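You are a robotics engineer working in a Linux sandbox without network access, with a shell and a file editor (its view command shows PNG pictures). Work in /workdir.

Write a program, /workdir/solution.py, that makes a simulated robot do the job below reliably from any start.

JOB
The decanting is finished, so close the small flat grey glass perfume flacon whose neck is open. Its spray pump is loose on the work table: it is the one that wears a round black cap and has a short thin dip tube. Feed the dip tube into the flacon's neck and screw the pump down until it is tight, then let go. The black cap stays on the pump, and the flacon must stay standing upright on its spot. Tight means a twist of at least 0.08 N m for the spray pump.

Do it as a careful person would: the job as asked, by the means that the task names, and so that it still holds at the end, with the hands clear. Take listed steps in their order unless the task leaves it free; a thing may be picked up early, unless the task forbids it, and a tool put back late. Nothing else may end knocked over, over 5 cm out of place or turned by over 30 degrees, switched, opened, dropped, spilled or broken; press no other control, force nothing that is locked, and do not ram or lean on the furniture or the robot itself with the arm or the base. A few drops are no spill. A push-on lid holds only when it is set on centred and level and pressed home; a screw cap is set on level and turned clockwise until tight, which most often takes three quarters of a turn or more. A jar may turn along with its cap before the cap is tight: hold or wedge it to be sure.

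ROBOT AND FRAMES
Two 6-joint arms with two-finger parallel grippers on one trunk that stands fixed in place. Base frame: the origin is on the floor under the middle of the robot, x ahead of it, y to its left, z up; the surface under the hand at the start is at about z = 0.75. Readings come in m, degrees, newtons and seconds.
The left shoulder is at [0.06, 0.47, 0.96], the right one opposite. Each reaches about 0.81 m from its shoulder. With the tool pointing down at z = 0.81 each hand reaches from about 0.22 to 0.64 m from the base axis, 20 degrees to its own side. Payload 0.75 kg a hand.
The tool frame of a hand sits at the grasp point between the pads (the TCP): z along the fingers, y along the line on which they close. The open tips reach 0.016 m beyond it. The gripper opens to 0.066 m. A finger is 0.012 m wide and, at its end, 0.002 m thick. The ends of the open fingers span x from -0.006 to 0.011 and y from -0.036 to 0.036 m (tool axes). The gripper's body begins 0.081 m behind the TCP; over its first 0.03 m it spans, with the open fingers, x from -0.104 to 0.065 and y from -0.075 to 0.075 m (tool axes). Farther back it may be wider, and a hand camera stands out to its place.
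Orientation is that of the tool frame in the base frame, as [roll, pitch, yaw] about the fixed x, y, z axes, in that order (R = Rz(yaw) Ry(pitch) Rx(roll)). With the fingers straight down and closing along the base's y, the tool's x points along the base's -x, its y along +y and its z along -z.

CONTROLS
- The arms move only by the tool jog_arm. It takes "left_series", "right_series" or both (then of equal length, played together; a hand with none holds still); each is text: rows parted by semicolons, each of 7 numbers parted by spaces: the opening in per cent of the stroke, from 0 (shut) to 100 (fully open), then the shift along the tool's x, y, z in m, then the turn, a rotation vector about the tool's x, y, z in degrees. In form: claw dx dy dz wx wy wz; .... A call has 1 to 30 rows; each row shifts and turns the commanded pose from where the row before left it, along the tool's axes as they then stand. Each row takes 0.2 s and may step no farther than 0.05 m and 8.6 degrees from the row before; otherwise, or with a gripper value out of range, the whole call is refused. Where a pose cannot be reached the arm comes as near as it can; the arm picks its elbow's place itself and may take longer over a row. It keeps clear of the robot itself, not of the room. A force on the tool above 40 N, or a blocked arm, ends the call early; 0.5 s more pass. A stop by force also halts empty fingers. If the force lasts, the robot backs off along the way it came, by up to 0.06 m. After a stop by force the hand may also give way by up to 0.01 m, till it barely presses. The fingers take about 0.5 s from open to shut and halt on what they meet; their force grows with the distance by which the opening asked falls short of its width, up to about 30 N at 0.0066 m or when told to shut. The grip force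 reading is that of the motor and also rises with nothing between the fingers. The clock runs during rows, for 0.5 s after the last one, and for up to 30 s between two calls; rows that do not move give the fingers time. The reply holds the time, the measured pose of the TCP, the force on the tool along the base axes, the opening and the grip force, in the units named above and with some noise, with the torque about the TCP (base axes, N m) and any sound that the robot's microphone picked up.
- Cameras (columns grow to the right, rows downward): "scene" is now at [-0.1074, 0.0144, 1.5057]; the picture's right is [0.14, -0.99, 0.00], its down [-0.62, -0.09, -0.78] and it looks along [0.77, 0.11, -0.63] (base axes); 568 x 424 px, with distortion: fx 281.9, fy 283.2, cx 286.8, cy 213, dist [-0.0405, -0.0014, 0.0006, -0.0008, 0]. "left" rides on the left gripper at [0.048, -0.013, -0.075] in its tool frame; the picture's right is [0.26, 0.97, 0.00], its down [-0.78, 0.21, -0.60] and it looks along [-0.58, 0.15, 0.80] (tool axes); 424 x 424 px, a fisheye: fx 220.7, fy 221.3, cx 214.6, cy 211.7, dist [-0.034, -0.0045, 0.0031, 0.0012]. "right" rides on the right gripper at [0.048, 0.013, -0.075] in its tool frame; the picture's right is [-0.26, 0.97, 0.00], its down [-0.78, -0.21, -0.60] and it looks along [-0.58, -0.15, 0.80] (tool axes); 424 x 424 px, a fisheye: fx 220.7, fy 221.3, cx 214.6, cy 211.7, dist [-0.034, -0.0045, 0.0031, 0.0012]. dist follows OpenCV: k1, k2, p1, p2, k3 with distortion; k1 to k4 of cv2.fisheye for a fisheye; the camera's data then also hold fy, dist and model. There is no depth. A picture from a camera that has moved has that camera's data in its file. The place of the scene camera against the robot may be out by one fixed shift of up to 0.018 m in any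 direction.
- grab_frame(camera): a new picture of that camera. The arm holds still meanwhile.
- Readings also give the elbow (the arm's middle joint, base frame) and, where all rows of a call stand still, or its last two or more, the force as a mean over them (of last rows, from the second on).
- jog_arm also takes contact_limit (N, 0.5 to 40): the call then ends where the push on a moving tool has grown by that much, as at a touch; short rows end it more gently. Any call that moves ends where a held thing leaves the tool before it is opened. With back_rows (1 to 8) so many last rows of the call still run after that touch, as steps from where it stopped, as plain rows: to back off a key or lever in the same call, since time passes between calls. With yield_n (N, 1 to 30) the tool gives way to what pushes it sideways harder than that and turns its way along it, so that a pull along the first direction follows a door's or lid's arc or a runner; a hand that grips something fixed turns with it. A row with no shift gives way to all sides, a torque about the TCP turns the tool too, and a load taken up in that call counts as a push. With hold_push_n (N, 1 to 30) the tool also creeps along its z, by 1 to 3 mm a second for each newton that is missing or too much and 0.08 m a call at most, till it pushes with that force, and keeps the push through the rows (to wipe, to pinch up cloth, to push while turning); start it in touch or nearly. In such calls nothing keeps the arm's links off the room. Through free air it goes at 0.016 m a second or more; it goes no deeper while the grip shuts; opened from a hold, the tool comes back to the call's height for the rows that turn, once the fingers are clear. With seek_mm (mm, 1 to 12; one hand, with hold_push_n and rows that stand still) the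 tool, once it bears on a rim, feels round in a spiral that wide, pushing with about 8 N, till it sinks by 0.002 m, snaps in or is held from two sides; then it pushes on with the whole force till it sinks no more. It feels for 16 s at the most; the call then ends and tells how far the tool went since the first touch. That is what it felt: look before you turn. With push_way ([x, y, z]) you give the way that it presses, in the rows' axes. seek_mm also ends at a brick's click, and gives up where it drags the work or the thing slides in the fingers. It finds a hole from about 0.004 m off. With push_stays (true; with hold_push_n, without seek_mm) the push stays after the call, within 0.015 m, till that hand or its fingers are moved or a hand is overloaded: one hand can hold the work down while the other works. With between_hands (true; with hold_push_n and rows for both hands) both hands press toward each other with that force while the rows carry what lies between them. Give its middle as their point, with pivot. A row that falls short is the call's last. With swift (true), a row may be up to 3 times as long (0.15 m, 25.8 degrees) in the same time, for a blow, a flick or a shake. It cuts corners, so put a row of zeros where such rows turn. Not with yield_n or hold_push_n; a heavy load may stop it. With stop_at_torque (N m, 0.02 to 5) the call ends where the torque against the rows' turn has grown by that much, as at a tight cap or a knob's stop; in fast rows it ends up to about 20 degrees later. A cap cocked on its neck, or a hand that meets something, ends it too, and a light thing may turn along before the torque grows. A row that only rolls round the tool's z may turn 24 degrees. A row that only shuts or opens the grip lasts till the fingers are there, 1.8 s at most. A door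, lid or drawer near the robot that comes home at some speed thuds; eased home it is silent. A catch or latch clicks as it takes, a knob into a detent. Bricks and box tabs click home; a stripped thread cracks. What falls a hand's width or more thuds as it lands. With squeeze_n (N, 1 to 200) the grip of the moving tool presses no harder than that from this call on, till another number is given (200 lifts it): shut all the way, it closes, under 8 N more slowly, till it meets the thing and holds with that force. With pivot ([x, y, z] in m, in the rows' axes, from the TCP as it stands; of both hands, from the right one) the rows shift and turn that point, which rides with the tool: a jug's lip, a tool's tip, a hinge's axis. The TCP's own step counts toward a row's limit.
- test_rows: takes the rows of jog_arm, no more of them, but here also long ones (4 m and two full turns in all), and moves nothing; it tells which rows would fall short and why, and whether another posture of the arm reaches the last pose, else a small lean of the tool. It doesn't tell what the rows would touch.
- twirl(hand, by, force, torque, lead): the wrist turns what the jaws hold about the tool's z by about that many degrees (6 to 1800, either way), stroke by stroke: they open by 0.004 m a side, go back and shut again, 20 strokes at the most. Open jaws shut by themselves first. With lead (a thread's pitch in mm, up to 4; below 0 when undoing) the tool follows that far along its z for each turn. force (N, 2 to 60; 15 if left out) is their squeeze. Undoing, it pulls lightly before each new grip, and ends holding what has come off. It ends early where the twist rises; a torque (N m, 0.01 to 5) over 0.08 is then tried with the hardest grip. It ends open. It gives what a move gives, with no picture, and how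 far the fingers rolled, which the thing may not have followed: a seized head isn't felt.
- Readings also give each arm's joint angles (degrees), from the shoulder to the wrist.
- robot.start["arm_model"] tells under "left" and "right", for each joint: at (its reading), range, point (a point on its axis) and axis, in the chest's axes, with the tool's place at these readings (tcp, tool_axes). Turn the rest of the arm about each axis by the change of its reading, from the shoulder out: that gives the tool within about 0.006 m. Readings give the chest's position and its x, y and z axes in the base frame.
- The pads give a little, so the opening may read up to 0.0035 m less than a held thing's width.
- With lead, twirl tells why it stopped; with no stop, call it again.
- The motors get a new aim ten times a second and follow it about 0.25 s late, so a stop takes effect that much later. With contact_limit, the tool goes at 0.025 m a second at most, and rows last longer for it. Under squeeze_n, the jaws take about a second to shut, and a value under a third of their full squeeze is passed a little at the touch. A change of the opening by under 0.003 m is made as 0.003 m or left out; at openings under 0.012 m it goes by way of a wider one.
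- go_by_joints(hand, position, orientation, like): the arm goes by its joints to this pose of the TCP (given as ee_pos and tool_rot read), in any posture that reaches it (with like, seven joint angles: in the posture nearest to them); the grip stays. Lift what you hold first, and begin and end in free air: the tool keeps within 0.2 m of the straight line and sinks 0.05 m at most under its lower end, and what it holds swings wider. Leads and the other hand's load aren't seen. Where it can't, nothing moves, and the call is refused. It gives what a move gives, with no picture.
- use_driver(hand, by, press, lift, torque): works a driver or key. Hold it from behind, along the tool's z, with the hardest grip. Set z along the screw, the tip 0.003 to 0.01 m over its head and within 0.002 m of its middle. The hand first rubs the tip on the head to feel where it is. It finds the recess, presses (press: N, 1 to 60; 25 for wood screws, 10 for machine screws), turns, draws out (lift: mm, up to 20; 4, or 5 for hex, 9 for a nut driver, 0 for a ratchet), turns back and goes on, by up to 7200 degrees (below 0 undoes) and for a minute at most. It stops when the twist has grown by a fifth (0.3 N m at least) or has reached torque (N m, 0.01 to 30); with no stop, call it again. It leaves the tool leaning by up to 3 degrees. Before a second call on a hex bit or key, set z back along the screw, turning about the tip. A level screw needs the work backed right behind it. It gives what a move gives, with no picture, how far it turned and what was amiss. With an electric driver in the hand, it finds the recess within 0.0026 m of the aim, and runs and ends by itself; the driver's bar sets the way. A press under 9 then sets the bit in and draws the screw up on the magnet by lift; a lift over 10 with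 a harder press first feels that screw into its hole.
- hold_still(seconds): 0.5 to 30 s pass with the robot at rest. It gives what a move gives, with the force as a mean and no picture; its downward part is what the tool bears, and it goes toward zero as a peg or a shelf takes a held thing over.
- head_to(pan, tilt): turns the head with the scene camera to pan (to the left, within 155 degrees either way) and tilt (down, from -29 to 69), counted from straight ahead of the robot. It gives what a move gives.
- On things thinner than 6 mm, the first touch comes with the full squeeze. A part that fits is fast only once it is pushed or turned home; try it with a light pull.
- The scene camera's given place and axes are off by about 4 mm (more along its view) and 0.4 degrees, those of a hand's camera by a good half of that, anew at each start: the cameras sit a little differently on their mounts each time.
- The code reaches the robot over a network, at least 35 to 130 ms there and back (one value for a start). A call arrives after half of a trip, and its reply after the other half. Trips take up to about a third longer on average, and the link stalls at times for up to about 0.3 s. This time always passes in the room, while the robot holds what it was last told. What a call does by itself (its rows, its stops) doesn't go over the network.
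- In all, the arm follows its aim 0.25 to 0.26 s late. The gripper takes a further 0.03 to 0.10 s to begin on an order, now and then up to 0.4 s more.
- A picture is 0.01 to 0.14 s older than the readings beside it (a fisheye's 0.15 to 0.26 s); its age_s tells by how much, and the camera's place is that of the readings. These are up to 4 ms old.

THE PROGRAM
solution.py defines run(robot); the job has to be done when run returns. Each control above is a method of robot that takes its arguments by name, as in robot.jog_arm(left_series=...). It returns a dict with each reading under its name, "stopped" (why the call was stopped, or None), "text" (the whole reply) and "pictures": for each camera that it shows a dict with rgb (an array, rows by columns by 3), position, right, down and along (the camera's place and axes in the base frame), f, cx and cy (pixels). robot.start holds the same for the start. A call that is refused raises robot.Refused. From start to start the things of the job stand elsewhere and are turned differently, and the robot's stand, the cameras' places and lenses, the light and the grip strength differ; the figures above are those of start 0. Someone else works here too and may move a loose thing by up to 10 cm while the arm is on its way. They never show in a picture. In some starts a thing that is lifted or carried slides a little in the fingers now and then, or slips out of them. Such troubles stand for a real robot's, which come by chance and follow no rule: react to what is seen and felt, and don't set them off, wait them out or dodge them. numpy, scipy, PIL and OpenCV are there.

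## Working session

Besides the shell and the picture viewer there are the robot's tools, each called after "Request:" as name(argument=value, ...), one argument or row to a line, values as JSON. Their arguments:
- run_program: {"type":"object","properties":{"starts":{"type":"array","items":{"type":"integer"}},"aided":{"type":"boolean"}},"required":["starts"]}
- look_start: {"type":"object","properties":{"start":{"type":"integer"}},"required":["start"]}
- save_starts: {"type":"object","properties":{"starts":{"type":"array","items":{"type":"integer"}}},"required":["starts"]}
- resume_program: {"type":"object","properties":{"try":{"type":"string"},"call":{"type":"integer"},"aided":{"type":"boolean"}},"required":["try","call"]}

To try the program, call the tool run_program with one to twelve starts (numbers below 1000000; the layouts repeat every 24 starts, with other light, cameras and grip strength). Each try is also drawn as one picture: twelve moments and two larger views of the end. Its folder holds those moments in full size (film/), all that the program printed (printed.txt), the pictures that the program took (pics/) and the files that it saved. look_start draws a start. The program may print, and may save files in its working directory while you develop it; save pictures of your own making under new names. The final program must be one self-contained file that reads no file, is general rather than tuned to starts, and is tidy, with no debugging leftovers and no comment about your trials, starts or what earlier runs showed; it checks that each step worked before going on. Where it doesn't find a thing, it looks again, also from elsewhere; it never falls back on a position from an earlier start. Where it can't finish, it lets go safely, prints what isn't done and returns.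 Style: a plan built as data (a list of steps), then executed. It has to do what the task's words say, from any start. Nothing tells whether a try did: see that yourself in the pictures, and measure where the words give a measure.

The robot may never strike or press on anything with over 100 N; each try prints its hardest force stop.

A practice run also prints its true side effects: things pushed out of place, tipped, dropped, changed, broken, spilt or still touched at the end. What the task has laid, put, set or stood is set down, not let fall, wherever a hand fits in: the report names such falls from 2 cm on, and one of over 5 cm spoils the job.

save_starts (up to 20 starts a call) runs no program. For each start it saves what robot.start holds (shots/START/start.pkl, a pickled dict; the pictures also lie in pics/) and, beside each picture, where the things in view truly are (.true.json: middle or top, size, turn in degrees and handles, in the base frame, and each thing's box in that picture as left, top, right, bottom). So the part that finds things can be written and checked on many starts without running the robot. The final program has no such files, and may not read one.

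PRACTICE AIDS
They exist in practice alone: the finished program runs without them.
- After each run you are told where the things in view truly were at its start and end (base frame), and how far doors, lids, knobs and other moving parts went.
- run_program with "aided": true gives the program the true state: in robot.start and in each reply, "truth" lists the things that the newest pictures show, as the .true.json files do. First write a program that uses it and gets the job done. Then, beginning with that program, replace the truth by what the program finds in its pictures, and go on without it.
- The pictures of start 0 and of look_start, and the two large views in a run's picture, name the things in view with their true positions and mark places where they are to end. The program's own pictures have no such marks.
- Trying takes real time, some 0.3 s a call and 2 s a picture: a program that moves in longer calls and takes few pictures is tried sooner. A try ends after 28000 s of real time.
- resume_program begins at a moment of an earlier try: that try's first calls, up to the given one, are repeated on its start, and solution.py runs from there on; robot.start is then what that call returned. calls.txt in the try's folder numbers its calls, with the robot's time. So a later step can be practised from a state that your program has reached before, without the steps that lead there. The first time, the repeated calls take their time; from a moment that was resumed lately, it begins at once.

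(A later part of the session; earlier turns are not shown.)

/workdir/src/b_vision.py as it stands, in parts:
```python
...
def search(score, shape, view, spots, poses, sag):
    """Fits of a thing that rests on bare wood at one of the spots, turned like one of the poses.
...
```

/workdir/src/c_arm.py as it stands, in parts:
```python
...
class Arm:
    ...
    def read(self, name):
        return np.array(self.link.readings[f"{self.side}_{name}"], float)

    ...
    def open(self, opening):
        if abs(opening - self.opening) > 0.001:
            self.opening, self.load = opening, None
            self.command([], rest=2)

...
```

```bash
cd /workdir && cat dev/aid.py && cat t_ld.py t_sum.py && ls runs | tail -20
```

```text
# ======== development wrapper
import pickle, traceback, sys
np.set_printoptions(precision=4, suppress=True, linewidth=170)
LOG = []; STATE = {'n': 0, 'truth': {}, 'time': 0}
NAMES = {'small perfume flacon': 'F', 'round flacon cap': 'C', 'spray pump': 'P'}
def _mm(v): return np.round(np.asarray(v) * 1000, 1)
_call = Link.call
def call(self, control, **a):
    r = _call(self, control, **a); STATE['n'] += 1; STATE['time'] = self.readings.get('time')
    T = {}
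    for t in r.get('truth') or []:
        if t['name'] in NAMES:
            k = NAMES[t['name']]
            if k == 'P':
                c = [x for x in r['truth'] if x['name'] == 'round flacon cap']
                if not c or length(np.array(c[0]['centre']) - t['centre']) > 0.035: continue
            T[k] = (np.array(t['centre']), t['yaw'], t['tilt'])
    if control == 'grab_frame':
        STATE['truth'] = T
        for p in r['pictures'].values(): p['n'] = STATE['n']; p['cam'] = a['camera']; p['truth'] = T; p['boxes'] = {NAMES[t['name']]: t.get('box') for t in r.get('truth') or [] if NAMES.get(t['name']) in T and length(np.array(t['centre']) - T[NAMES[t['name']]][0]) < 1e-6}
        print('  [%d t=%.0f] %s' % (STATE['n'], STATE['time'], a['camera']), ' '.join('%s%s y%.0f t%.0f' % (k, _mm(v[0]).astype(int), v[1], v[2]) for k, v in sorted(T.items())))
    elif r.get('stopped') or r.get('sound'): print('  [%d] stop' % STATE['n'], r.get('stopped'), r.get('sound'))
    return r
Link.call = call
def _kind(score): return 'flacon' if score in (body_score, open_score) else 'closed' if score is closed_score else 'pump'
_refine = refine
def refine(score, view, guess, *a, **k):
    s = _refine(score, view, guess, *a, **k); kind = _kind(score); T = view.picture.get('truth', {})
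    t = T.get('F' if kind != 'pump' else 'C'); e = _mm(s.place - t[0] - (0.026 * UP if kind != 'pump' else 0)) if t else None
    if not STATE.get('seek'): print('      %s %.2f moved %s err %s ax %s' % (kind, s.score, _mm(s.place - guess.place), e, s.axes[:, 2].round(2)), 'yaw %.0f' % wrap(azimuth(s.axes[:, 0]) - t[1], 180) if t and kind != 'pump' else '')
    if not STATE.get('seek'): LOG.append(dict(op='refine', kind=kind, n=view.picture.get('n'), guess=tuple(guess), args=a, kw=getattr(score, 'keywords', {}), out=tuple(s), step=STATE.get('step')))
    return s
_seek = seek
def seek(score, view, guess, *a, **k):
    STATE['seek'] = True; s = _seek(score, view, guess, *a, **k); STATE['seek'] = False; kind = _kind(score); T = view.picture.get('truth', {})
    t = T.get('F' if kind != 'pump' else 'C'); e = _mm(s.place - t[0] - (0.026 * UP if kind != 'pump' else 0)) if t else None
    print('      seek %s %.2f moved %s err %s ax %s' % (kind, s.score, _mm(s.place - guess.place), e, s.axes[:, 2].round(2)))
    LOG.append(dict(op='seek', kind=kind, n=view.picture.get('n'), guess=tuple(guess), args=a, out=tuple(s), step=STATE.get('step')))
    return s
PICS = {}
def _logged(f, kind):
    def g(view, centre, half):
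        r = f(view, centre, half); s = r[0]
        print('      search %s %.2f/%.2f %s az %.0f' % (kind, s.score, r[1].score if len(r) > 1 else 0, _mm(s.place), azimuth(s.axes[:, 0 if kind == 'flacon' else 2])))
        LOG.append(dict(op='search', kind=kind, n=view.picture.get('n'), args=(centre, half), out=tuple(s), step=STATE.get('step')))
        return r
    return g
search_pump, search_flacon = _logged(search_pump, 'pump'), _logged(search_flacon, 'flacon')
_view = View.__init__
def _init(self, picture, hand=None):
    _view(self, picture, hand); picture['hand'] = hand; PICS[picture.get('n', 0)] = picture
View.__init__ = _init
def _trace(cls, name, show):
    f = getattr(cls, name)
    def g(self, *a, **k):
        r = f(self, *a, **k); print('   ', name, show(self, r, *a)); return r
    setattr(cls, name, g)
_trace(Job, 'plan_carry', lambda s, r: (round(r[0], 1), r[1].side, [int(x) for x in r[2]]))
_trace(Job, 'plan_feed_grip', lambda s, r: (round(r[0], 1), r[1].side))
_trace(Job, 'plan_feed', lambda s, r: (r[0], r[1].round(3), r[2][:, 2].round(2), r[2][:, 0].round(2)))
_trace(Arm, 'shut', lambda s, r, f: (s.side, float(s.read('gripper_width')), s.place, s.read('ft_force')))
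_sight_mouth = Job.sight_mouth
def sight_mouth(self, shown):
    n0 = len(LOG); r = _sight_mouth(self, shown)
    T = STATE['truth']; out = '    sight_mouth way %s tube %s' % (_mm(r[0]), r[1].round(3)); true = None
    if len(T) == 3:
        true = T['F'][0] + 0.026 * UP - T['C'][0], unit(T['P'][0] - T['C'][0])
        out += ' TRUE %s %s t%s ERR %s' % (_mm(true[0]), true[1].round(2), T['C'][2], _mm(r[0] - true[0]))
    LOG.append(dict(op='mouth', n=STATE['n'], first=n0, shown=shown, out=r, true=true)); print(out)
    return (true[0], r[1]) if CHEAT and true else r
Job.sight_mouth = sight_mouth
_trace(Job, 'plan_stroke', lambda s, r: (r[0].side, r[1].span, r[1].first[:, 2].round(2), r[1].first[:, 0].round(2)))
_trace(Stroke, 'learn', lambda s, r, *a: 'lean %.1f tilt %s' % (np.degrees(s.leans[-1][1]), turn_vector(s.tilt).round(1)))
_trace(Job, 'twist', lambda s, r, *a: '%s turned %.0f %s' % (a, s.turned, r))
_trace(Job, 'come_round', lambda s, r, *a: '%.1f' % r)
_trace(Job, 'capped', lambda s, r, v, *a: '%s cap %.2f body %.2f' % (r, mark(capped_score, v, *s.table.flacon[:2]), mark(body_score, v, *s.table.flacon[:2])))
_trace(Arm, 'move', lambda s, r, p, *a: '%s to %s miss %s F %s call %d' % (s.side, _mm(p), _mm(s.place - p), s.read('ft_force').round(0), STATE['n']) if not STATE.get('lower') else '\b')
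_lower = Arm.lower
def lower(self, *a, **k):
    STATE['lower'] = True; out = sys.stdout; sys.stdout = open('/dev/null', 'w'); z = self.place[2]
    try: r = _lower(self, *a, **k)
    finally: STATE['lower'] = False; sys.stdout = out
    print('    lower', r, 'by %.1f' % ((z - self.place[2]) * 1e3), _mm(self.place), self.read('ft_force').round(0), 'call', STATE['n']); return r
Arm.lower = lower
def _pushy(name):
    f = getattr(Arm, name)
    def g(self, *a, **k):
        F = self.read('ft_force').round(0); z = _mm(self.place); r = f(self, *a, **k); print('   ', name, z, F, '->', _mm(self.place), self.read('ft_force').round(0), 'strain', self.strain.round(1), 'call', STATE['n'])
        if PEEK and name == 'bear_along': self.link.call('grab_frame', camera=self.side)
        return r
    setattr(Arm, name, g)
_pushy('relax'); _pushy('bear_along')
_command = Arm.command
def command(self, aims, *a, **k):
    before = (self.aim.copy(), self.joints, self.place, self.strain); r = _command(self, aims, *a, **k)
    LOG.append(dict(op='cmd', n=STATE['n'], side=self.side, before=before, aim=self.aim.copy(), joints=self.joints, place=self.place, strain=self.strain, bias=self.bias.copy(), F=self.read('ft_force'), text=self.link.readings.get('text', '')[:200]))
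    return r
Arm.command = command
def _marked(step):
    def action(job):
        if STATE['n'] > 900: raise SystemExit('too many calls')
        STATE['step'] = step.aim; print('== call', STATE['n'], 't', STATE['time']); return step.action(job)
    return step._replace(action=action)
PLAN[:] = [_marked(s) for s in PLAN]
_run = run
def run(robot):
    out = sys.stdout; sys.stdout = open('debug.txt', 'w')
    try:
        if robot.start['time'] > 1: resume(robot)
        _run(robot)
    except BaseException: traceback.print_exc(file=sys.stdout)
    finally:
        pickle.dump((LOG, PICS), open('log.pkl', 'wb')); sys.stdout.close(); sys.stdout = out
        print(''.join(open('debug.txt').readlines()[-1:])[:200])

def resume(robot):
    aims = {}; print(robot.start.keys())
    if 'arm_model' not in robot.start: robot.start['arm_model'] = pickle.load(open('/workdir/shots/0/start.pkl', 'rb'))['arm_model']
    for side in ('left', 'right'):
        place = np.array(robot.start[side + '_ee_pos']) + 0.02 * UP; rot = robot.start[side + '_tool_rot']
        r = robot.go_by_joints(hand=side, position=list(place), orientation=list(rot), like=list(robot.start[side + '_joint angles'])); robot.start.update(r)
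        aims[side] = Linkage(robot.start, side).joints(place, Rotation.from_euler('xyz', rot, degrees=True).as_matrix())
    robot.start['pictures'] = {'scene': robot.grab_frame(camera='scene')['pictures']['scene']}
    _init = Job.__init__
    def init(self, robot):
        _init(self, robot); self.state = ON_NECK
        for arm in self.arms: arm.aim = aims[arm.side]; print(arm.side, 'strain', arm.strain)
        F = [t for t in robot.grab_frame(camera='left')['truth'] + robot.grab_frame(camera='right')['truth'] if t['name'] == 'small perfume flacon'][0]
        self.table.flacon = Sight(np.array(F['centre']) + 0.026 * UP + [0.004, -0.004, 0], about('z', F['yaw']), 1)
        self.feeds = [0]
    Job.__init__ = init
CHEAT = False; PEEK = False
"raw pictures with the load's guess (yellow) and fit (cyan)"
from tools import *
import sys
exec(source('ab'))
ims=[]
for a in sys.argv[1:]:
    run,k=a.split(':'); L,P=pickle.load(open(f'runs/{run}/log.pkl','rb'))
    for n in map(int,k.split(',')):
        e=[e for e in L if e['op']=='refine' and e['kind']=='pump' and e['n']==n][0]; v=View(P[n],P[n]['hand'])
        x0,y0=(150,90) ; S=2.0; im=cv2.resize(P[n]['rgb'][y0:y0+170,x0-20:x0+140],None,fx=S,fy=S,interpolation=cv2.INTER_CUBIC); im=np.uint8(255*(im/255.)**0.55)
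        for s,col in((Sight(*e['guess']),(255,255,0)),(Sight(*e['out']),(0,220,255))):
            Q=np.vstack([outline(CAP_SHAPE,(v.eye-s.place)@s.axes,30)[0],np.outer([0.022,0.035,0.047],UP)])
            for x,y in (v.project(s.place+Q@s.axes.T)-[x0-20,y0]+0.5)*S-0.5: cv2.circle(im,(int(x*16),int(y*16)),13,col,-1,cv2.LINE_AA,4)
        ims.append(label(im,'%s %d %.2f'%(run[-2:],n,e['out'][2])))
mont(ims,4,1)
"summary of aided runs: t_sum.py 030 [031 ...]"
from tools import *
import sys,re
for pre in sys.argv[1:]:
  for d in sorted(glob.glob(f'runs/{pre}*'),key=lambda d:int(d.split('start')[1])):
    try: t=open(d+'/debug.txt').read()
    except: print(d,'no debug'); continue
    def F(seg,last=True):
        m=re.findall(r'F\[ *(-?\d+) +(-?\d+) +(-?\d+)\] y(-?\d+) t(\d+)',seg); return np.array(m,int) if m else np.zeros((1,5),int)
    def part(a,b=None):
        i=t.find(a); j=t.find(b,i) if b else -1
        return t[i:j if j>0 else None] if i>=0 else ''
    A=F(t); feed=F(part('hold the pump over','bring the fingers')); scr=F(part('bring the fingers'))
    mv=lambda X:'%2.0fmm %4d° t%d'%(np.hypot(*(X[-1,:2]-X[0,:2])),(X[-1,3]-X[0,3]+180)%360-180,X[:,4].max())
    C=re.findall(r'C\[ *(-?\d+) +(-?\d+) +(-?\d+)\] y(-?\d+) t(\d+)',t)
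    tw=re.findall(r'twist \(.*\) turned (\d+) (\w+)',t); ps=re.findall(r"plan_stroke \('(\w)\w+', (\d+), array\(\[.*?, .*?, +(-?[\d.]+) *\]",t)
    calls=re.findall(r'== call (\d+) t ([\d.]+)',t)[-1]
    print('%-3s L%-2d'%(d.split('start')[1],int(d.split('start')[1])%24),'OK ' if 'done: the pump is tight' in t else 'NO ',calls[0],'%.0fs'%float(calls[1]),'| all',mv(A),'| feed',mv(feed),'probes',part('feed the tube','sink the').count('lower'),part('sink the pump','leave the').count('lower'),'| screw',mv(scr),
      [(a,b,round(np.degrees(np.arccos(min(1,-float(c)))))) for a,b,c in ps],tw[-1] if tw else '',len(tw),'capz',C[-1][2] if C else '')
    for m in re.findall(r'^(setback.*|Traceback.*|\w*Error.*)$',t,re.M): print('        ',m[:130])
030_start52
030_start53
030_start54
030_start55
031_start72
031_start73
031_start74
031_start75
031_start76
031_start77
031_start78
031_start79
031_start80
031_start81
031_start82
031_start83
032_start50
032_start51
032_start53
032_start55
```

```bash
cd /workdir && export OMP_NUM_THREADS=1 && python t_sum.py 032 | cut -c1-220
```

```text
50  L2  OK  222 310s | all 11mm  -50° t0 | feed  1mm    0° t0 probes 1 2 | screw 12mm  -50° t0 [('r', '150', 0), ('r', '150', 0)] ('504', 'False') 5 capz 809
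         setback: the cap is not to be seen on the flacon
51  L3  OK  431 564s | all  8mm  -40° t9 | feed  1mm    2° t0 probes 1 6 | screw  8mm  -42° t0 [('l', '120', 8)] ('531', 'False') 6 capz 808
         setback: there is no room or reach to take the pump
         setback: the left arm was stopped: stopped in row 5 (left hand): the held thing left the tool; the commanded pose is now the measu
         setback: the left arm was stopped: stopped in row 5 (left hand): the force on the tool passed its limit at 40 N (the readings are 
         setback: the neck or the tube is out of sight
         setback: the neck or the tube is out of sight
         setback: the neck or the tube is out of sight
53  L5  OK  235 315s | all  3mm  -64° t1 | feed  2mm    1° t1 probes 1 2 | screw  4mm  -64° t0 [('r', '150', 0)] ('580', 'False') 7 capz 809
55  L7  OK  297 416s | all 44mm    0° t0 | feed  1mm    0° t0 probes 1 2 | screw 41mm    1° t0 [('r', '70', 32)] ('540', 'False') 9 capz 809
```

```bash
cd /workdir && export OMP_NUM_THREADS=1 && cat t_s.py && python t_s.py 032_start50 032_start51 032_start53 032_start55 030_start48 030_start49 030_start54 2>&1 | cut -c1-200
```

```text
"per-stroke summary: t_s.py 032_start50 ..."
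import sys,re,numpy as np
for d in sys.argv[1:]:
    t=open(f'runs/{d}/debug.txt').read(); t=t[t.find('bring the fingers'):]; print(d); F=C=None; pend=''
    for l in t.splitlines():
        m=re.search(r'C\[ *(-?\d+) +(-?\d+) +(-?\d+)\] y(-?\d+) t(\d+) F\[ *(-?\d+) +(-?\d+) +(-?\d+)\] y(-?\d+) t(\d+)',l)
        if m:
            x=np.array(m.groups(),int); 
            if pend and F is not None: pend+=' | F moved %s turned %d, cap turned %d z%d'%(x[5:7]-F[5:7],-((x[8]-F[8]+180)%360-180),(F[3]-x[3]+60)%360-60,x[2])
            F=x
        if 'bear_along' in l: b=re.findall(r'\[([^\]]*)\]',l); force='F'+str(np.array(b[3].split(),float).astype(int)); pend0=(pend0+' ' if 'F' in locals().get('pend0','') and len(pend0)<18 else '')+force
        if l.startswith('    twist'): pend='  '+re.sub(r'np.float64|np.int64|\(|\)','',l.strip())[:42]+' '+pend0; pend0=''; pend=re.sub(r'(\d+)\.\d{3,}',r'\1',pend)
        if 'come_round' in l and pend: print(re.sub(' +',' ',pend),'| seen',l.split()[-1]); pend=''
        if re.match('setback|tighten|    plan_stroke|    learn',l): print(' ',re.sub(' +',' ',l.strip())[:110])
032_start50
  plan_stroke ('right', 150, array([ 0., -0., -1.]), array([ 0.71, -0.71, 0. ]))
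  setback: the cap is not to be seen on the flacon
  plan_stroke ('right', 150, array([ 0., -0., -1.]), array([ 0.71, -0.71, 0. ]))
  learn lean -3.7 tilt [2.6 2.4 0. ]
  learn lean -0.6 tilt [2.3 2.6 0. ]
  learn lean -0.4 tilt [2.5 2.3 0. ]
 twist 150.0, 18, 1.8 turned 150 False F[ 0 -1 12] F[ 4 3 12] | F moved [ 0 -1] turned 1, cap turned 142 z810 | seen 3.3
 twist 150.0, 18, 1.8 turned 299 False F[ 4 10 17] F[ 2 4 12] | F moved [-1 -3] turned 4, cap turned 150 z809 | seen 6.7
 twist 150.0, 18, 1.8 turned 445 False F[ 3 5 18] F[-2 3 10] | F moved [ 3 -3] turned 11, cap turned 140 z809 | seen 11.6
 twist 42.0, 18, 1.8 turned 478 False F[ 4 6 15] F[ 1 3 14] | F moved [-3 -4] turned 20, cap turned 43 z809 | seen 18.0
  tighten the pump
 twist 42, 13, 1.8 turned 504 False F[-3 -5 13] F[-4 -6 12] | F moved [-1 -1] turned 14, cap turned 35 z809 | seen 16.8
032_start51
  plan_stroke ('left', 120, array([ 0.13, 0.04, -0.99]), array([-0.96, -0.26, -0.14]))
  learn lean 1.5 tilt [-1.2 0.8 0. ]
  learn lean 3.6 tilt [0.4 3.4 0. ]
  learn lean -0.4 tilt [-0.6 2.8 0. ]
 twist 120.0, 18, 1.8 turned 119 False F[ 10 -11 18] F[-19 16 17] | F moved [0 1] turned 5, cap turned 110 z810 | seen 5.8
 twist 120.0, 18, 1.8 turned 236 False F[ 1 0 17] F[-16 16 15] | F moved [ 1 -1] turned 5, cap turned 120 z809 | seen 4.5
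 twist 120.0, 18, 1.8 turned 355 False F[-12 13 15] F[-17 18 16] | F moved [1 0] turned 4, cap turned 119 z808 | seen 2.8
 twist 94, 18, 1.8 turned 44 F[ 2 0 17] F[-18 14 17] | F moved [ 0 -1] turned 6, cap turned 95 z809 | seen 5.6
  tighten the pump
 twist 42, 13, 1.8 turned 489 False F[-1 0 13] F[ 17 -21 5] | F moved [-1 1] turned 2, cap turned 41 z808 | seen 2.3
 twist 42, 13, 1.8 turned 531 False F[-11 12 11] F[ 16 -21 6] | F moved [-8 4] turned 20, cap turned 45 z808 | seen 23.1
032_start53
  plan_stroke ('right', 150, array([ 0., -0., -1.]), array([ 0.5 , -0.87, 0. ]))
  learn lean 0.9 tilt [-0.7 -0.4 0. ]
  learn lean -1.0 tilt [-0.2 -1.3 0. ]
  learn lean 1.6 tilt [-0.1 -1.5 0. ]
 twist 150.0, 18, 1.8 turned 150 False F[ 9 9 18] F[16 14 4] | F moved [ 1 -2] turned 6, cap turned 152 z810 | seen 5.9
 twist 150.0, 18, 1.8 turned 298 False F[ 6 6 18] F[17 15 4] | F moved [0 0] turned 3, cap turned 151 z809 | seen 0.3
 twist 150.0, 18, 1.8 turned 448 False F[ 8 8 20] F[13 13 4] | F moved [-4 0] turned 31, cap turned 147 z809 | seen 28.5
 twist 42.0, 18, 1.8 turned 465 False F[ 9 9 19] F[-11 -9 18] | F moved [3 1] turned 12, cap turned 40 z809 | seen 13.2
  tighten the pump
 twist 42, 13, 1.8 turned 497 False F[ 7 7 15] F[-10 -9 13] | F moved [1 1] turned 6, cap turned 32 z809 | seen 5.7
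 twist 42, 13, 1.8 turned 538 False F[ 2 3 15] F[-9 -8 12] | F moved [1 1] turned 1, cap turned 26 z809 | seen 1.1
 twist 42, 13, 1.8 turned 580 False F[ 5 4 16] F[-10 -8 13] | F moved [2 0] turned 5, cap turned 31 z809 | seen 4.3
032_start55
  plan_stroke ('right', 70, array([ 0.18, 0.5 , -0.85]), array([-0.29, -0.8 , -0.53]))
  learn lean -2.1 tilt [1.8 0.9 0. ]
  learn lean -2.9 tilt [ 2.7 -0.6 0. ]
  learn lean -1.2 tilt [ 2.6 -0.3 0. ]
 twist 70.0, 18, 1.8 turned 71 False F[-4 -2 15] F[-12 -9 16] | F moved [-9 -2] turned -7, cap turned 65 z811 | seen -4.0
 twist 70.0, 18, 1.8 turned 140 False F[14 8 16] F[-12 -9 16] | F moved [-3 -2] turned -2, cap turned 82 z810 | seen -3.6
 twist 70.0, 18, 1.8 turned 210 False F[11 6 15] F[-10 -9 16] | F moved [-3 -2] turned -3, cap turned 64 z810 | seen -5.0
 twist 70.0, 18, 1.8 turned 280 False F[-2 0 17] F[-10 -10 16] | F moved [-3 -1] turned -1, cap turned 62 z809 | seen 0.7
 twist 70.0, 18, 1.8 turned 350 False F[15 8 17] F[ -9 -10 17] | F moved [-2 -1] turned -1, cap turned 78 z809 | seen -0.6
 twist 70.0, 18, 1.8 turned 420 False F[18 9 18] F[ -9 -11 18] | F moved [-10 -2] turned -5, cap turned 53 z809 | seen -4.3
 twist 42.0, 18, 1.8 turned 461 False F[ 7 6 15] F[-12 -11 19] | F moved [-6 -3] turned 8, cap turned 43 z809 | seen 8.6
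  tighten the pump
 twist 42, 13, 1.8 turned 498 False F[ 8 4 16] F[ -9 -11 16] | F moved [-2 -1] turned 4, cap turned 34 z809 | seen 4.4
 twist 42, 13, 1.8 turned 540 False F[ 3 2 15] F[-11 -8 17] | F moved [-1 0] turned 6, cap turned 37 z809 | seen 5.5
030_start48
030_start49
  plan_stroke ('right', 150, array([-0., 0., -1.]), array([ 0.57, -0.82, -0. ]))
  learn lean 2.7 tilt [-2.1 -1.5 0. ]
  learn lean -1.6 tilt [-0.9 -3.2 0. ]
  learn lean 2.8 tilt [-0.9 -3.1 0. ]
 twist 150.0, 18, 1.8 turned 149 False F[-1 0 18] F[-2 0 13] | F moved [ 0 -3] turned 0, cap turned 150 z810 | seen 1.1
 twist 150.0, 18, 1.8 turned 299 False F[11 13 19] F[-5 -3 15] | F moved [ 1 -2] turned 2, cap turned 150 z809 | seen 2.4
 twist 150.0, 18, 1.8 turned 448 False F[-3 0 18] F[-2 -3 17] | F moved [1 0] turned 1, cap turned 147 z809 | seen 0.9
  tighten the pump
 twist 42, 13, 1.8 turned 489 False F[ 2 3 13] F[-1 1 15] | F moved [ 1 -3] turned 1, cap turned 41 z809 | seen -1.4
 twist 42, 13, 1.8 turned 530 False F[-1 -1 14] F[ 0 0 16] | F moved [4 0] turned -1, cap turned 34 z809 | seen 4.2
 twist 42, 13, 1.8 turned 572 False F[ 6 8 18] F[ 1 1 14] | F moved [3 0] turned 7, cap turned 27 z809 | seen 16.2
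030_start54
  plan_stroke ('left', 120, array([ 0.33, 0.09, -0.94]), array([-0.91, -0.24, -0.34]))
  learn lean 1.1 tilt [-0.8 0.6 0. ]
  learn lean 1.5 tilt [-0.2 1.5 0. ]
  learn lean -0.4 tilt [-0.4 1.4 0. ]
 twist 120.0, 18, 1.8 turned 119 False F[ 2 -4 20] F[-20 18 19] | F moved [ 0 -1] turned 8, cap turned 116 z810 | seen 7.1
 twist 120.0, 18, 1.8 turned 236 False F[-8 14 17] F[-19 16 16] | F moved [-2 -1] turned 3, cap turned 120 z810 | seen 4.2
 twist 120.0, 18, 1.8 turned 356 False F[-9 11 16] F[-20 17 18] | F moved [ 2 -2] turned 6, cap turned 120 z809 | seen 15.2
 twist 105, 18, 1.8 turned 4 F[-2 4 14] F[-12 13 15] | F moved [-2 5] turned 15, cap turned 105 z809 | seen 7.5
  tighten the pump
 twist 42, 13, 1.8 turned 488 False F[ 7 -6 12] F[ 12 -16 1] | F moved [0 2] turned 19, cap turned 41 z809 | seen 23.2
```

```bash
cd /workdir && grep -l "torque" runs/*/debug.txt runs/*/printed.txt 2>/dev/null | head -40; ls *.py dev/ | tr '\n' ' '; echo; for s in 50 51 53 55; do echo $s; python - <<E
import re
t=open('runs/032_start$s/debug.txt').read(); t=t[t.find('leave the pump'):]
out=[]
for l in t.splitlines():
    m=re.search(r'C\[.*?\] y(-?\d+) t\d+ F\[.*?\] y(-?\d+) t\d+ P\[ *(-?\d+) +(-?\d+) +(-?\d+)\] y(-?\d+)',l)
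    if m: c,f,_,_,z,p=map(int,m.groups()); out.append('(P-F %d, C-P %d, z%d)'%((p-f)%360,(c-p)%360,z))
print(' '.join(out))
E
done
```

```text
runs/027_start26/debug.txt
runs/029_start47/debug.txt
runs/003_start9/printed.txt
runs/004_start9/printed.txt
runs/013_start22/printed.txt
runs/014_start22/printed.txt
an1.py an2.py an3.py an4.py an5.py an6.py cam.py lib0.py mont.py solution.py t1.py t_c.py t_c2.py t_close.py t_d.py t_d1.py t_d2.py t_d3.py t_de.py t_dn.py t_dv.py t_finger.py t_fits.py t_j.py t_k.py t_l.py t_l2.py t_last.py t_ld.py t_mask.py t_plan.py t_s.py t_scene.py t_search.py t_sum.py t_v.py t_wood.py tab.py tools.py  dev/: aid.py arm.py base.py collect.py exp1.py exp2.py exp3.py exp4.py exp_joint.py exph.py kin.py vis.py 
50

51

53

55
```

```bash
cd /workdir && grep -h "torque" runs/027_start26/debug.txt runs/029_start47/debug.txt runs/013_start22/printed.txt runs/014_start22/printed.txt | cut -c1-260 | head -30; tail -30 runs/032_start50/debug.txt | cut -c1-200; ls runs/032_start50; cat runs/032_start50/*.txt | grep -i -n "pump" | tail -8 | cut -c1-300
```

```text
dict_keys(['stopped', 'text', 'time', 'left_ee_pos', 'left_tool_rot', 'left_ft_force', 'left_ft_torque', 'left_gripper_width', 'left_grip_force', 'left_joint angles', 'left_elbow', 'right_ee_pos', 'right_tool_rot', 'right_ft_force', 'right_ft_torque', 'right_g
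dict_keys(['stopped', 'text', 'time', 'left_ee_pos', 'left_tool_rot', 'left_ft_force', 'left_ft_torque', 'left_gripper_width', 'left_grip_force', 'left_joint angles', 'left_elbow', 'right_ee_pos', 'right_tool_rot', 'right_ft_force', 'right_ft_torque', 'right_g
turn 32 {'stop_at_torque': 0.04} went -30.3 [ 4.9 -8.8  2.6] -0.1 ['stopped in row 8 (left hand): the torque grew by the amount asked; the commanded pose is now the measured one']
turn 32 {'stop_at_torque': 0.07} went -31.0 [ 4.8 -6.6  2. ] 0.04 []
turn 32 {'stop_at_torque': 0.1} went -31.3 [ 3.4 -6.6  2.3] 0.04 []
turn 32 {'stop_at_torque': 0.14} went -31.0 [-1.2  1.6  1.7] 0.1 []
turn 32 {'stop_at_torque': 0.2} went -31.2 [-1.4 -0.5  1.4] 0.01 []
turn 32 {'stop_at_torque': 0.05} went -25.1 lag 0.0 [ 5.  -8.7  1.3] tz 0.121 ['stopped in row 8 (left hand): the torque grew by the amount asked; the commanded pose is now the measured one']
turn 32 {'stop_at_torque': 0.08} went -31.6 lag -0.95 [-3.4  2.4 22. ] tz -0.111 []
turn 32 {'stop_at_torque': 0.11} went -30.9 lag -1.23 [-2.1 -0.9 24.5] tz -0.148 []
turn 32 {'stop_at_torque': 0.15} went -31.3 lag -1.01 [-5.4  1.8 25.6] tz -0.136 []
turn 32 {'stop_at_torque': 0.2} went -30.6 lag 0.0 [-1.2 -0.3  2.5] tz 0.06 ['stopped in row 11 (left hand): the torque grew by the amount asked; the commanded pose is now the measured one']
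turn 32 {'stop_at_torque': 0.02} went -31.4 lag -0.61 [ 2.9 -6.6  5.1] tz -0.042 []
left_ft_torque: [-0.23, -0.06, 0.01]
right_ft_torque: [-0.01, -0.02, 0.0]
      seek closed 1.11 moved [-3.3 -4.1 -0.1] err [-2.2  0.8 -1.7] ax [ 0.06 -0.09  0.99]
      closed 1.09 moved [-0.5  0.6 -2.1] err [-2.8  1.4 -3.9] ax [ 0.05 -0.06  1.  ] yaw -5
    capped True cap 0.65 body 0.44
    come_round 18.0
tighten the pump
== call 209 t 293.9
    move right to [287.3 -82.7 818.2] miss [0.3 0.1 0.5] F [ 7. 13. -5.] call 212
    relax [287.6 -82.6 818.7] [ 7. 13. -5.] -> [287.5 -82.9 818.2] [ 4.  6. -1.] strain [-0.6  0.   0.2 -0.6  0.4  0.6] call 213
    shut ('right', 0.0204, array([ 0.2875, -0.083 ,  0.8182]), array([3. , 3.2, 0.1]))
    bear_along [287.5 -83.  818.2] [3. 3. 0.] -> [286.5 -83.2 817.6] [-3. -5. 13.] strain [-1.5  1.9  2.   0.4  1.  -1. ] call 215
    bear_along [286.5 -83.2 817.6] [-3. -5. 13.] -> [287.4 -83.7 816.3] [-4. -6. 12.] strain [-1.1  2.   0.4 -0.   1.9  6.6] call 216
    relax [287.4 -83.7 816.3] [-4. -6. 12.] -> [287.3 -83.6 816.5] [1. 2. 0.] strain [-1.   0.   0.5  0.6  0.4 -0.9] call 217
    move right to [286.5 -83.2 822.5] miss [-0.6 -0.3 -1. ] F [  0.  -0. -10.] call 219
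    twist (42, 13, 1.8) turned 504 False
    move right to [287.3 -82.7 820.2] miss [-0.3  1.3  2. ] F [-4. -6.  4.] call 220
  [221 t=308] right C[289 -85 809] y-95 t0 F[289 -85 776] y-90 t0
      seek closed 1.13 moved [-0.5 -1.6  0.8] err [-2.3  0.8 -3. ] ax [ 0.06 -0.07  1.  ]
      closed 1.13 moved [-0.1  0.3 -0.6] err [-2.4  1.1 -3.6] ax [ 0.05 -0.06  1.  ] yaw -7
    capped True cap 0.63 body 0.50
    come_round 16.8
let go
== call 221 t 307.7
    move right to [287.  -81.4 885. ] miss [ 0.1 -1.2  0.6] F [ 0.  1. -9.] call 222
look at the closed flacon
== call 222 t 310.2
  [225 t=314] right C[289 -85 809] y-95 t0 F[289 -85 776] y-90 t0
      seek closed 1.12 moved [2.5 1.4 3.9] err [0.1 2.5 0.2] ax [ 0.   -0.11  0.99]
      closed 1.15 moved [ 0.1  1.3 -1.5] err [ 0.2  3.8 -1.2] ax [ 0.   -0.16  0.99] yaw -6
    capped True cap 0.61 body 0.54
done: the pump is tight on the flacon
calls.txt
debug.txt
film
film.png
log.pkl
pics
printed.txt
solution.py
370:      pump 0.45 moved [ 0.2  0.4 -0.4] err [0.4 6.3 6.7] ax [-0.04  0.05 -1.  ] 
371:      pump 0.45 moved [ 0.4  0.7 -0.5] err [0.5 6.6 6.7] ax [-0.02  0.1  -1.  ] 
375:      pump 0.54 moved [ 0.7  1.3 -1.8] err [ -8.4 -17.9 -26.1] ax [ 0.1   0.15 -0.98] 
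377:leave the pump on the neck
434:screw the pump down
492:tighten the pump
517:done: the pump is tight on the flacon
518:done: the pump is tight on the flacon
```

```bash
cd /workdir && ls runs | tr '\n' ' '; echo; cat runs/013_start22/printed.txt | cut -c1-230 | tail -60
```

```text
003_start9 004_start9 005_start2 005_start9 006_start2 007_start10 007_start4 008_start22 009_start22 010_start22 011_start22 012_start22 013_start22 014_start22 015_start22 016_start22 017_start22 018_start1 018_start12 018_start19 020_start25 020_start26 020_start28 020_start31 021_start25 021_start26 021_start28 021_start31 022_start24 022_start25 022_start26 022_start28 022_start31 022_start47 023_start26 024_start26 024_start33 025_start26 026_start26 027_start26 028_start24 028_start30 028_start47 029_start47 030_start48 030_start49 030_start50 030_start51 030_start52 030_start53 030_start54 030_start55 031_start72 031_start73 031_start74 031_start75 031_start76 031_start77 031_start78 031_start79 031_start80 031_start81 031_start82 031_start83 032_start50 032_start51 032_start53 032_start55 
 pump [0.3139 0.0476 0.8079] [ 0.0612 -0.0068 -0.9981] [ 0.65 -0.13] tool [6.4 3.7 8.7] [-0.0539  0.0003  0.9985]
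   to left [0.3125 0.0459 0.8175] first [ 0.8 -0.5 -2.6] n 1 last [-0.1  0.3  0.9] [-0.1 -0.3 -0.3]
push 24 [ 3.  -6.  18.9] [ 0.   0.5 -0.3] [ 0.0585  3.1812  1.0238 -0.1208  0.5205  0.4977]
    T small perfume  ([0.311, 0.038, 0.776], 13.0, 0)    T round flacon c ([0.311, 0.038, 0.809], 50.0, 1)    T spray pump None
turn -2 {} went 1.4 [ 1.9 -5.1 20. ] -0.08 []
turn 32 {'stop_at_torque': 0.04} went -30.3 [ 4.9 -8.8  2.6] -0.1 ['stopped in row 8 (left hand): the torque grew by the amount asked; the commanded pose is now the measured one']
    T small perfume  ([0.31, 0.038, 0.776], 13.0, 0)    T round flacon c ([0.31, 0.038, 0.809], 28.0, 0)    T spray pump None
push 24 [ 1.6 -2.7  1.3] [0.  0.  0.1] [ 0.081   3.178   1.0958 -0.0624  0.3953 -0.1559]
turn -2 {} went 1.8 [ 0.5 -1.9  1.9] -0.08 []
turn 32 {'stop_at_torque': 0.07} went -31.0 [ 4.8 -6.6  2. ] 0.04 []
    T small perfume  ([0.309, 0.037, 0.776], -2.0, 0)    T round flacon c ([0.309, 0.037, 0.809], 0.0, 1)    T spray pump None
push 24 [ 3.5 -5.7  2.6] [ 0.  -0.1  0.1] [ 0.0676  3.1706  1.1098 -0.1953  0.4895  0.0978]
turn -2 {} went 1.2 [ 0.6 -1.6  1.3] -0.08 []
turn 32 {'stop_at_torque': 0.1} went -31.3 [ 3.4 -6.6  2.3] 0.04 []
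    T small perfume  ([0.307, 0.036, 0.776], -15.0, 0)    T round flacon c ([0.306, 0.036, 0.809], -31.0, 1)    T spray pump None
push 24 [ 2.5 -7.6  2. ] [0. 0. 0.] [ 0.0027  3.1673  1.0979 -0.2989  0.5563  0.0561]
turn -2 {} went 1.3 [ 2.6 -6.5  2.1] -0.05 []
turn 32 {'stop_at_torque': 0.14} went -31.0 [-1.2  1.6  1.7] 0.1 []
    T small perfume  ([0.305, 0.038, 0.776], -28.0, 1)    T round flacon c ([0.305, 0.038, 0.809], -60.0, 1)    T spray pump None
push 24 [ 3.8 -6.8  2.5] [0.4 0.1 0. ] [-0.0163  3.179   1.0655 -0.101   0.2713  0.0014]
turn -2 {} went 1.1 [-6.5  8.5  1.1] 0.0 []
turn 32 {'stop_at_torque': 0.2} went -31.2 [-1.4 -0.5  1.4] 0.01 []
    T small perfume  ([0.305, 0.039, 0.777], -56.0, 1)    T round flacon c ([0.304, 0.039, 0.809], -90.0, 2)    T spray pump None
push 24 [-5.5  6.8 -0.3] [ 0.  -0.1  0. ] [-0.003   3.1577  1.11   -0.2004  0.1597 -0.0022]
turn -140 {} went 139.0 [-1.6  2.8  0.7] -0.15 []
    T small perfume  ([0.312, 0.039, 0.776], 81.0, 1)    T round flacon c ([0.312, 0.039, 0.809], 49.0, 2)    T spray pump None
 pump [0.3171 0.0387 0.8041] [-0.0086  0.0642 -0.9979] [ 0.77 -0.19] tool [-1.6  1.4 31. ] [-0.0958 -0.0514  0.9941]
   to left [0.3191 0.0396 0.8175] first [ 4.2 -6.  19.4] n 3 last [-0.9  1.  -1.6] [-0.   0.1 -0.1]
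push 18 [-5.8 10.3 15.8] [ 0.   0.3 -0.7] [ 0.139   5.2579  2.1028 -0.073   0.3843 -0.7171]
turn -180 {} went 179.7 [ 5.7 -8.6 14.9] -0.04 []
    T small perfume  ([0.316, 0.035, 0.776], 82.0, 2)    T round flacon c ([0.315, 0.035, 0.81], -146.0, 2)    T spray pump None
 pump [0.3169 0.0416 0.8055] [ 0.0233  0.0261 -0.9994] [0.84 0.04] tool [-1.7  3.1  8.7] [-0.039  -0.0245  0.9989]
   to left [0.3189 0.0425 0.8175] first [ 0.2  0.8 -3.4] n 3 last [0.4 0.4 0.5] [-0.3 -0.2 -0. ]
push 18 [ 0.5  1.1 16.9] [0.1 0.2 0. ] [ 0.307   5.31    1.8523  0.2598  0.5908 -0.3647]
turn -120 {} went 119.2 [ 1.9  0.2 17.8] -0.03 []
    T small perfume  ([0.316, 0.035, 0.776], 82.0, 1)    T round flacon c ([0.316, 0.035, 0.811], -26.0, 2)    T spray pump None
    T small perfume  ([0.315, 0.041, 0.777], 83.0, 2)    T round flacon c ([0.314, 0.04, 0.811], -25.0, 2)    T spray pump None
```

```bash
cd /workdir && for r in 014 015 016 017; do echo "#### $r"; grep -v "^ pump\|^   to left" runs/${r}_start22/printed.txt | sed 's/T small perfume/F/; s/T round flacon c/C/; s/T spray pump None//; s/  */ /g' | cut -c1-190 | tail -42; done
```

```text
#### 014
turn 32 {'stop_at_torque': 0.08} went -31.6 lag -0.95 [-3.4 2.4 22. ] tz -0.111 []
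 F ([0.314, 0.035, 0.776], -2.0, 1) C ([0.314, 0.036, 0.809], 0.0, 1) 
turn -1 {} went 0.2 lag -0.15 [-4.1 3.6 21.6] tz 0.029 []
turn 32 {'stop_at_torque': 0.11} went -30.9 lag -1.23 [-2.1 -0.9 24.5] tz -0.148 []
 F ([0.313, 0.038, 0.776], -5.0, 0) C ([0.313, 0.038, 0.809], -31.0, 0) 
turn -1 {} went 0.1 lag -0.31 [-2.4 -1.1 24.3] tz -0.019 []
turn 32 {'stop_at_torque': 0.15} went -31.3 lag -1.01 [-5.4 1.8 25.6] tz -0.136 []
 F ([0.314, 0.039, 0.776], -6.0, 0) C ([0.314, 0.039, 0.809], -62.0, 0) 
turn -1 {} went -0.0 lag -0.01 [-3.3 -3.5 26.2] tz 0.048 []
turn 32 {'stop_at_torque': 0.2} went -30.6 lag 0.0 [-1.2 -0.3 2.5] tz 0.06 ['stopped in row 11 (left hand): the torque grew by the amount asked; the commanded pose is now the measured one']
 F ([0.315, 0.039, 0.776], -8.0, 0) C ([0.315, 0.039, 0.809], -93.0, 0) 
push 26 [ 2.2 -3.2 30.5] [0.4 0.3 0. ]
turn -20 {} went 19.8 lag 0.06 [-1.5 0.4 0.5] tz 0.07 []
turn 20 {} went -19.4 lag -0.49 [-1.5 1. 1.8] tz -0.059 []
turn -1 {} went 0.5 lag 0.01 [-1.3 0. 3.4] tz 0.051 []
turn 32 {'stop_at_torque': 0.02} went -31.4 lag -0.61 [ 2.9 -6.6 5.1] tz -0.042 []
time: 266.8
left_ee_pos: [0.3157, 0.0359, 0.8112]
left_tool_rot: [-179.7, 0.7, 6.3]
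left_ft_force: [-2.6, 3.6, -0.6]
left_mean force: [-1.8, 4.09, 0.61]
left_ft_torque: [-0.23, -0.06, 0.01]
left_gripper_width: 0.0
left_grip_force: 26.1
left_joint angles: [59.3, 40.4, 0.0, 77.2, 0.5, 62.9, -114.6]
left_elbow: [0.182, 0.264, 1.15]
right_ee_pos: [0.2613, -0.0395, 0.8167]
right_tool_rot: [180.0, 55.4, -129.8]
right_ft_force: [0.8, -0.3, 0.3]
right_mean force: [0.16, 0.06, -0.06]
right_ft_torque: [-0.01, -0.02, 0.0]
right_gripper_width: 0.066
right_grip_force: 0.1
right_joint angles: [72.5, 27.0, 0.0, 127.3, -144.5, 32.6, 162.1]
right_elbow: [0.117, -0.2899, 1.2]
chest position: [-0.0, 0.0001, 0.96]
chest axes: [[1.0, 0.0, 0.0], [0.0, 1.0, 0.0], [0.0, 0.0, 1.0]]
head pan, tilt: [6.1, 57.2]
fingers rolled: 60.0
strokes: 1
stopped: the grip shut on nothing
 F ([0.339, 0.033, 0.776], -115.0, 0) C ([0.339, 0.033, 0.809], 145.0, 0) 
#### 015
 resync right None [ 2.5888 -10.0804 7.1631 6.1114 -1.2481 -4.5965]
[ 58.9954 39.0311 78.9291 -0.4793 62.3238 -154.5903]
turn 6 0.32/0.03 -0.03/-0.10 0.10/-0.08 0.50/-0.01 w0.65/0.05 w0.69/-0.00 w0.69/0.05 w0.70/-0.00 Fz -1.8 grip 0.5
turn -6 0.96/0.07 0.67/-0.01 0.89/-0.03 0.88/0.12 w0.80/0.09 w0.80/0.07 w0.81/0.11 w0.82/0.08 Fz -1.4 grip 0.0
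 flacon [0.318, 0.035, 0.777] 8.0 1 cap [0.317, 0.035, 0.809] 44.0
push 14 [ 6.9 -11. 15.3] [ 0.5 0.6 -0.7]
turn 6 0.18/-0.01 0.17/0.00 0.62/-0.02 0.28/-0.10 0.37/-0.03 Fz 15.8 grip 33.5
 flacon [0.318, 0.036, 0.776] 7.0 0 cap [0.318, 0.036, 0.809] 15.0
push 24 [ 1.1 -0.3 21.6] [ 0. 0.2 -0.2]
turn 6 0.28/-0.08 0.28/-0.07 0.32/-0.11 0.33/-0.14 0.01/-0.12 w0.06/-0.14 w0.10/-0.11 w0.10/-0.12 w0.08/-0.10 Fz 18.8 grip 32.9
 flacon [0.318, 0.036, 0.776] 6.0 0 cap [0.318, 0.036, 0.809] -14.0
push 33 [ 2.1 -5.9 21.4] [-0.4 0.5 -4.5]
turn 6 0.08/-0.05 0.28/-0.08 0.17/-0.07 0.20/-0.12 0.18/-0.05 Fz 22.7 grip 32.5
 flacon [0.317, 0.036, 0.776] 5.0 0 cap [0.317, 0.036, 0.809] -43.0
push 24 [-5.4 10.2 18.8] [-0.1 0. -0.1]
turn 6 -0.60/-0.20 -0.61/-0.28 -0.79/-0.27 -0.62/-0.34 Fz 22.9 grip 4.8
 flacon [0.316, 0.035, 0.776] -3.0 0 cap [0.316, 0.035, 0.809] -52.0
turn 6 -0.68/-0.26 -0.63/-0.23 -0.52/-0.14 -0.43/-0.19 Fz 17.7 grip 5.5
 flacon [0.314, 0.036, 0.776] -13.0 0 cap [0.314, 0.036, 0.809] -61.0
turn 6 -0.43/-0.19 -0.51/-0.23 -0.83/-0.30 -0.50/-0.28 Fz 18.9 grip 4.0
 flacon [0.312, 0.037, 0.776] -17.0 1 cap [0.312, 0.038, 0.809] -65.0
turn 6 -0.51/-0.27 -0.40/-0.25 -0.70/-0.23 -0.52/-0.23 Fz 24.1 grip 4.8
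 flacon [0.312, 0.04, 0.776] -20.0 0 cap [0.312, 0.04, 0.809] -70.0
turn 6 -0.59/-0.23 -0.80/-0.29 -0.57/-0.36 -0.90/-0.34 Fz 25.0 grip 8.2
 flacon [0.313, 0.042, 0.776] -25.0 0 cap [0.313, 0.042, 0.809] -74.0
turn 6 0.02/-0.08 0.29/-0.08 0.41/0.01 Fz -2.5 grip 0.2
turn -6 1.16/0.11 1.01/0.06 0.99/0.11 Fz -1.1 grip 0.1
#### 016
turn 10 0.16/-0.08 0.32/-0.12 0.17/-0.09 0.10/-0.11 0.41/-0.11 0.29/-0.13 0.16/-0.10 0.19/-0.09 0.76/-0.03 0.19/-0.11 Fz -1.0 q6 50.0
turn -10 0.49/-0.01 1.31/0.09 1.08/0.03 1.08/0.14 0.88/0.07 1.00/0.10 1.09/0.10 1.10/0.07 1.11/0.09 1.42/0.06 Fz -0.7 q6 148.8
 flacon [0.318, 0.04, 0.776] 12.0 0 cap [0.318, 0.04, 0.809] 49.0
push 12 [ 3.9 -5.3 12.3] [0.1 0.3 0. ]
turn 10 0.06/-0.08 0.30/-0.15 0.47/-0.08 0.25/-0.16 0.35/-0.15 Fz 16.3 q6 99.9
 flacon [0.319, 0.039, 0.776] 10.0 0 cap [0.318, 0.039, 0.809] 0.0
push 24 [-3.8 5.6 18.6] [0. 0.3 0.1]
turn 10 0.47/-0.07 0.25/-0.06 0.38/-0.08 0.55/-0.05 0.49/-0.04 Fz 23.5 q6 49.7
 flacon [0.32, 0.037, 0.776] 9.0 0 cap [0.319, 0.037, 0.809] -49.0
push 36 [ 5.1 -7.6 32.6] [ 0.2 0. -0.1]
turn 10 0.26/-0.08 0.30/-0.07 0.31/-0.12 0.18/-0.06 0.26/-0.03 Fz 25.3 q6 -0.1
 flacon [0.32, 0.036, 0.776] 8.0 0 cap [0.32, 0.036, 0.808] -91.0
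turn -0.3 0.55/-0.01 0.79/0.06 0.98/0.10 0.98/0.11 Fz 22.4 q6 0.4
turn 0.3 0.59/0.08 0.43/0.00 0.20/0.01 0.49/-0.05 0.23/0.00 0.38/-0.03 Fz 23.3 q6 -0.8
 flacon [0.32, 0.035, 0.776] 8.0 0 cap [0.319, 0.035, 0.809] -91.0
#### 017
 turn rate 24 T 0.02 went 142.9 -0.34/0.02 Fz -2.7 
 turn rate 24 T 0.04 went 143.2 -0.06/-0.07 Fz -0.2 
 turn rate 24 T 0.07 went 143.2 -0.34/-0.02 Fz -0.1 
push 24 [ 7.7 -10.5 19.9] [ 0. 0.6 -0.9]
 turn rate 24 T 0.12 went 70.7 0.00/0.12 Fz 3.3 stopped in row 4 ( 
 flacon [0.321, 0.038, 0.776] 2.0 0 cap [0.321, 0.038, 0.809] -9.0
push 24 [ 5.1 -8.5 21.2] [ 0.8 1. -2.1]
 turn rate 24 T 0.08 went 65.4 0.00/0.08 Fz 1.1 stopped in row 4 ( 
 flacon [0.315, 0.039, 0.776] -27.0 0 cap [0.315, 0.039, 0.809] -58.0
push 24 [ 5.9 -6.8 20.8] [ 1.5 1.7 -2.6]
 turn rate 24 T 0.05 went 49.9 0.00/0.08 Fz 2.4 stopped in row 3 ( 
 flacon [0.312, 0.036, 0.776] -45.0 0 cap [0.311, 0.036, 0.809] -93.0
push 24 [ 4.3 -6.2 26.5] [ 0. 0.3 -1.4]
 turn rate 5 T 0.05 went 6.1 0.00/0.14 Fz 2.8 stopped in row 3 ( 
 flacon [0.315, 0.037, 0.776] -44.0 0 cap [0.314, 0.037, 0.809] -98.0
push 24 [ 1.3 -2.1 24.2] [ 0.1 0.4 -0.5]
 turn rate 5 T 0.025 went 4.7 0.00/0.13 Fz 3.9 stopped in row 3 ( 
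 flacon [0.315, 0.038, 0.776] -44.0 0 cap [0.314, 0.038, 0.809] -104.0
```

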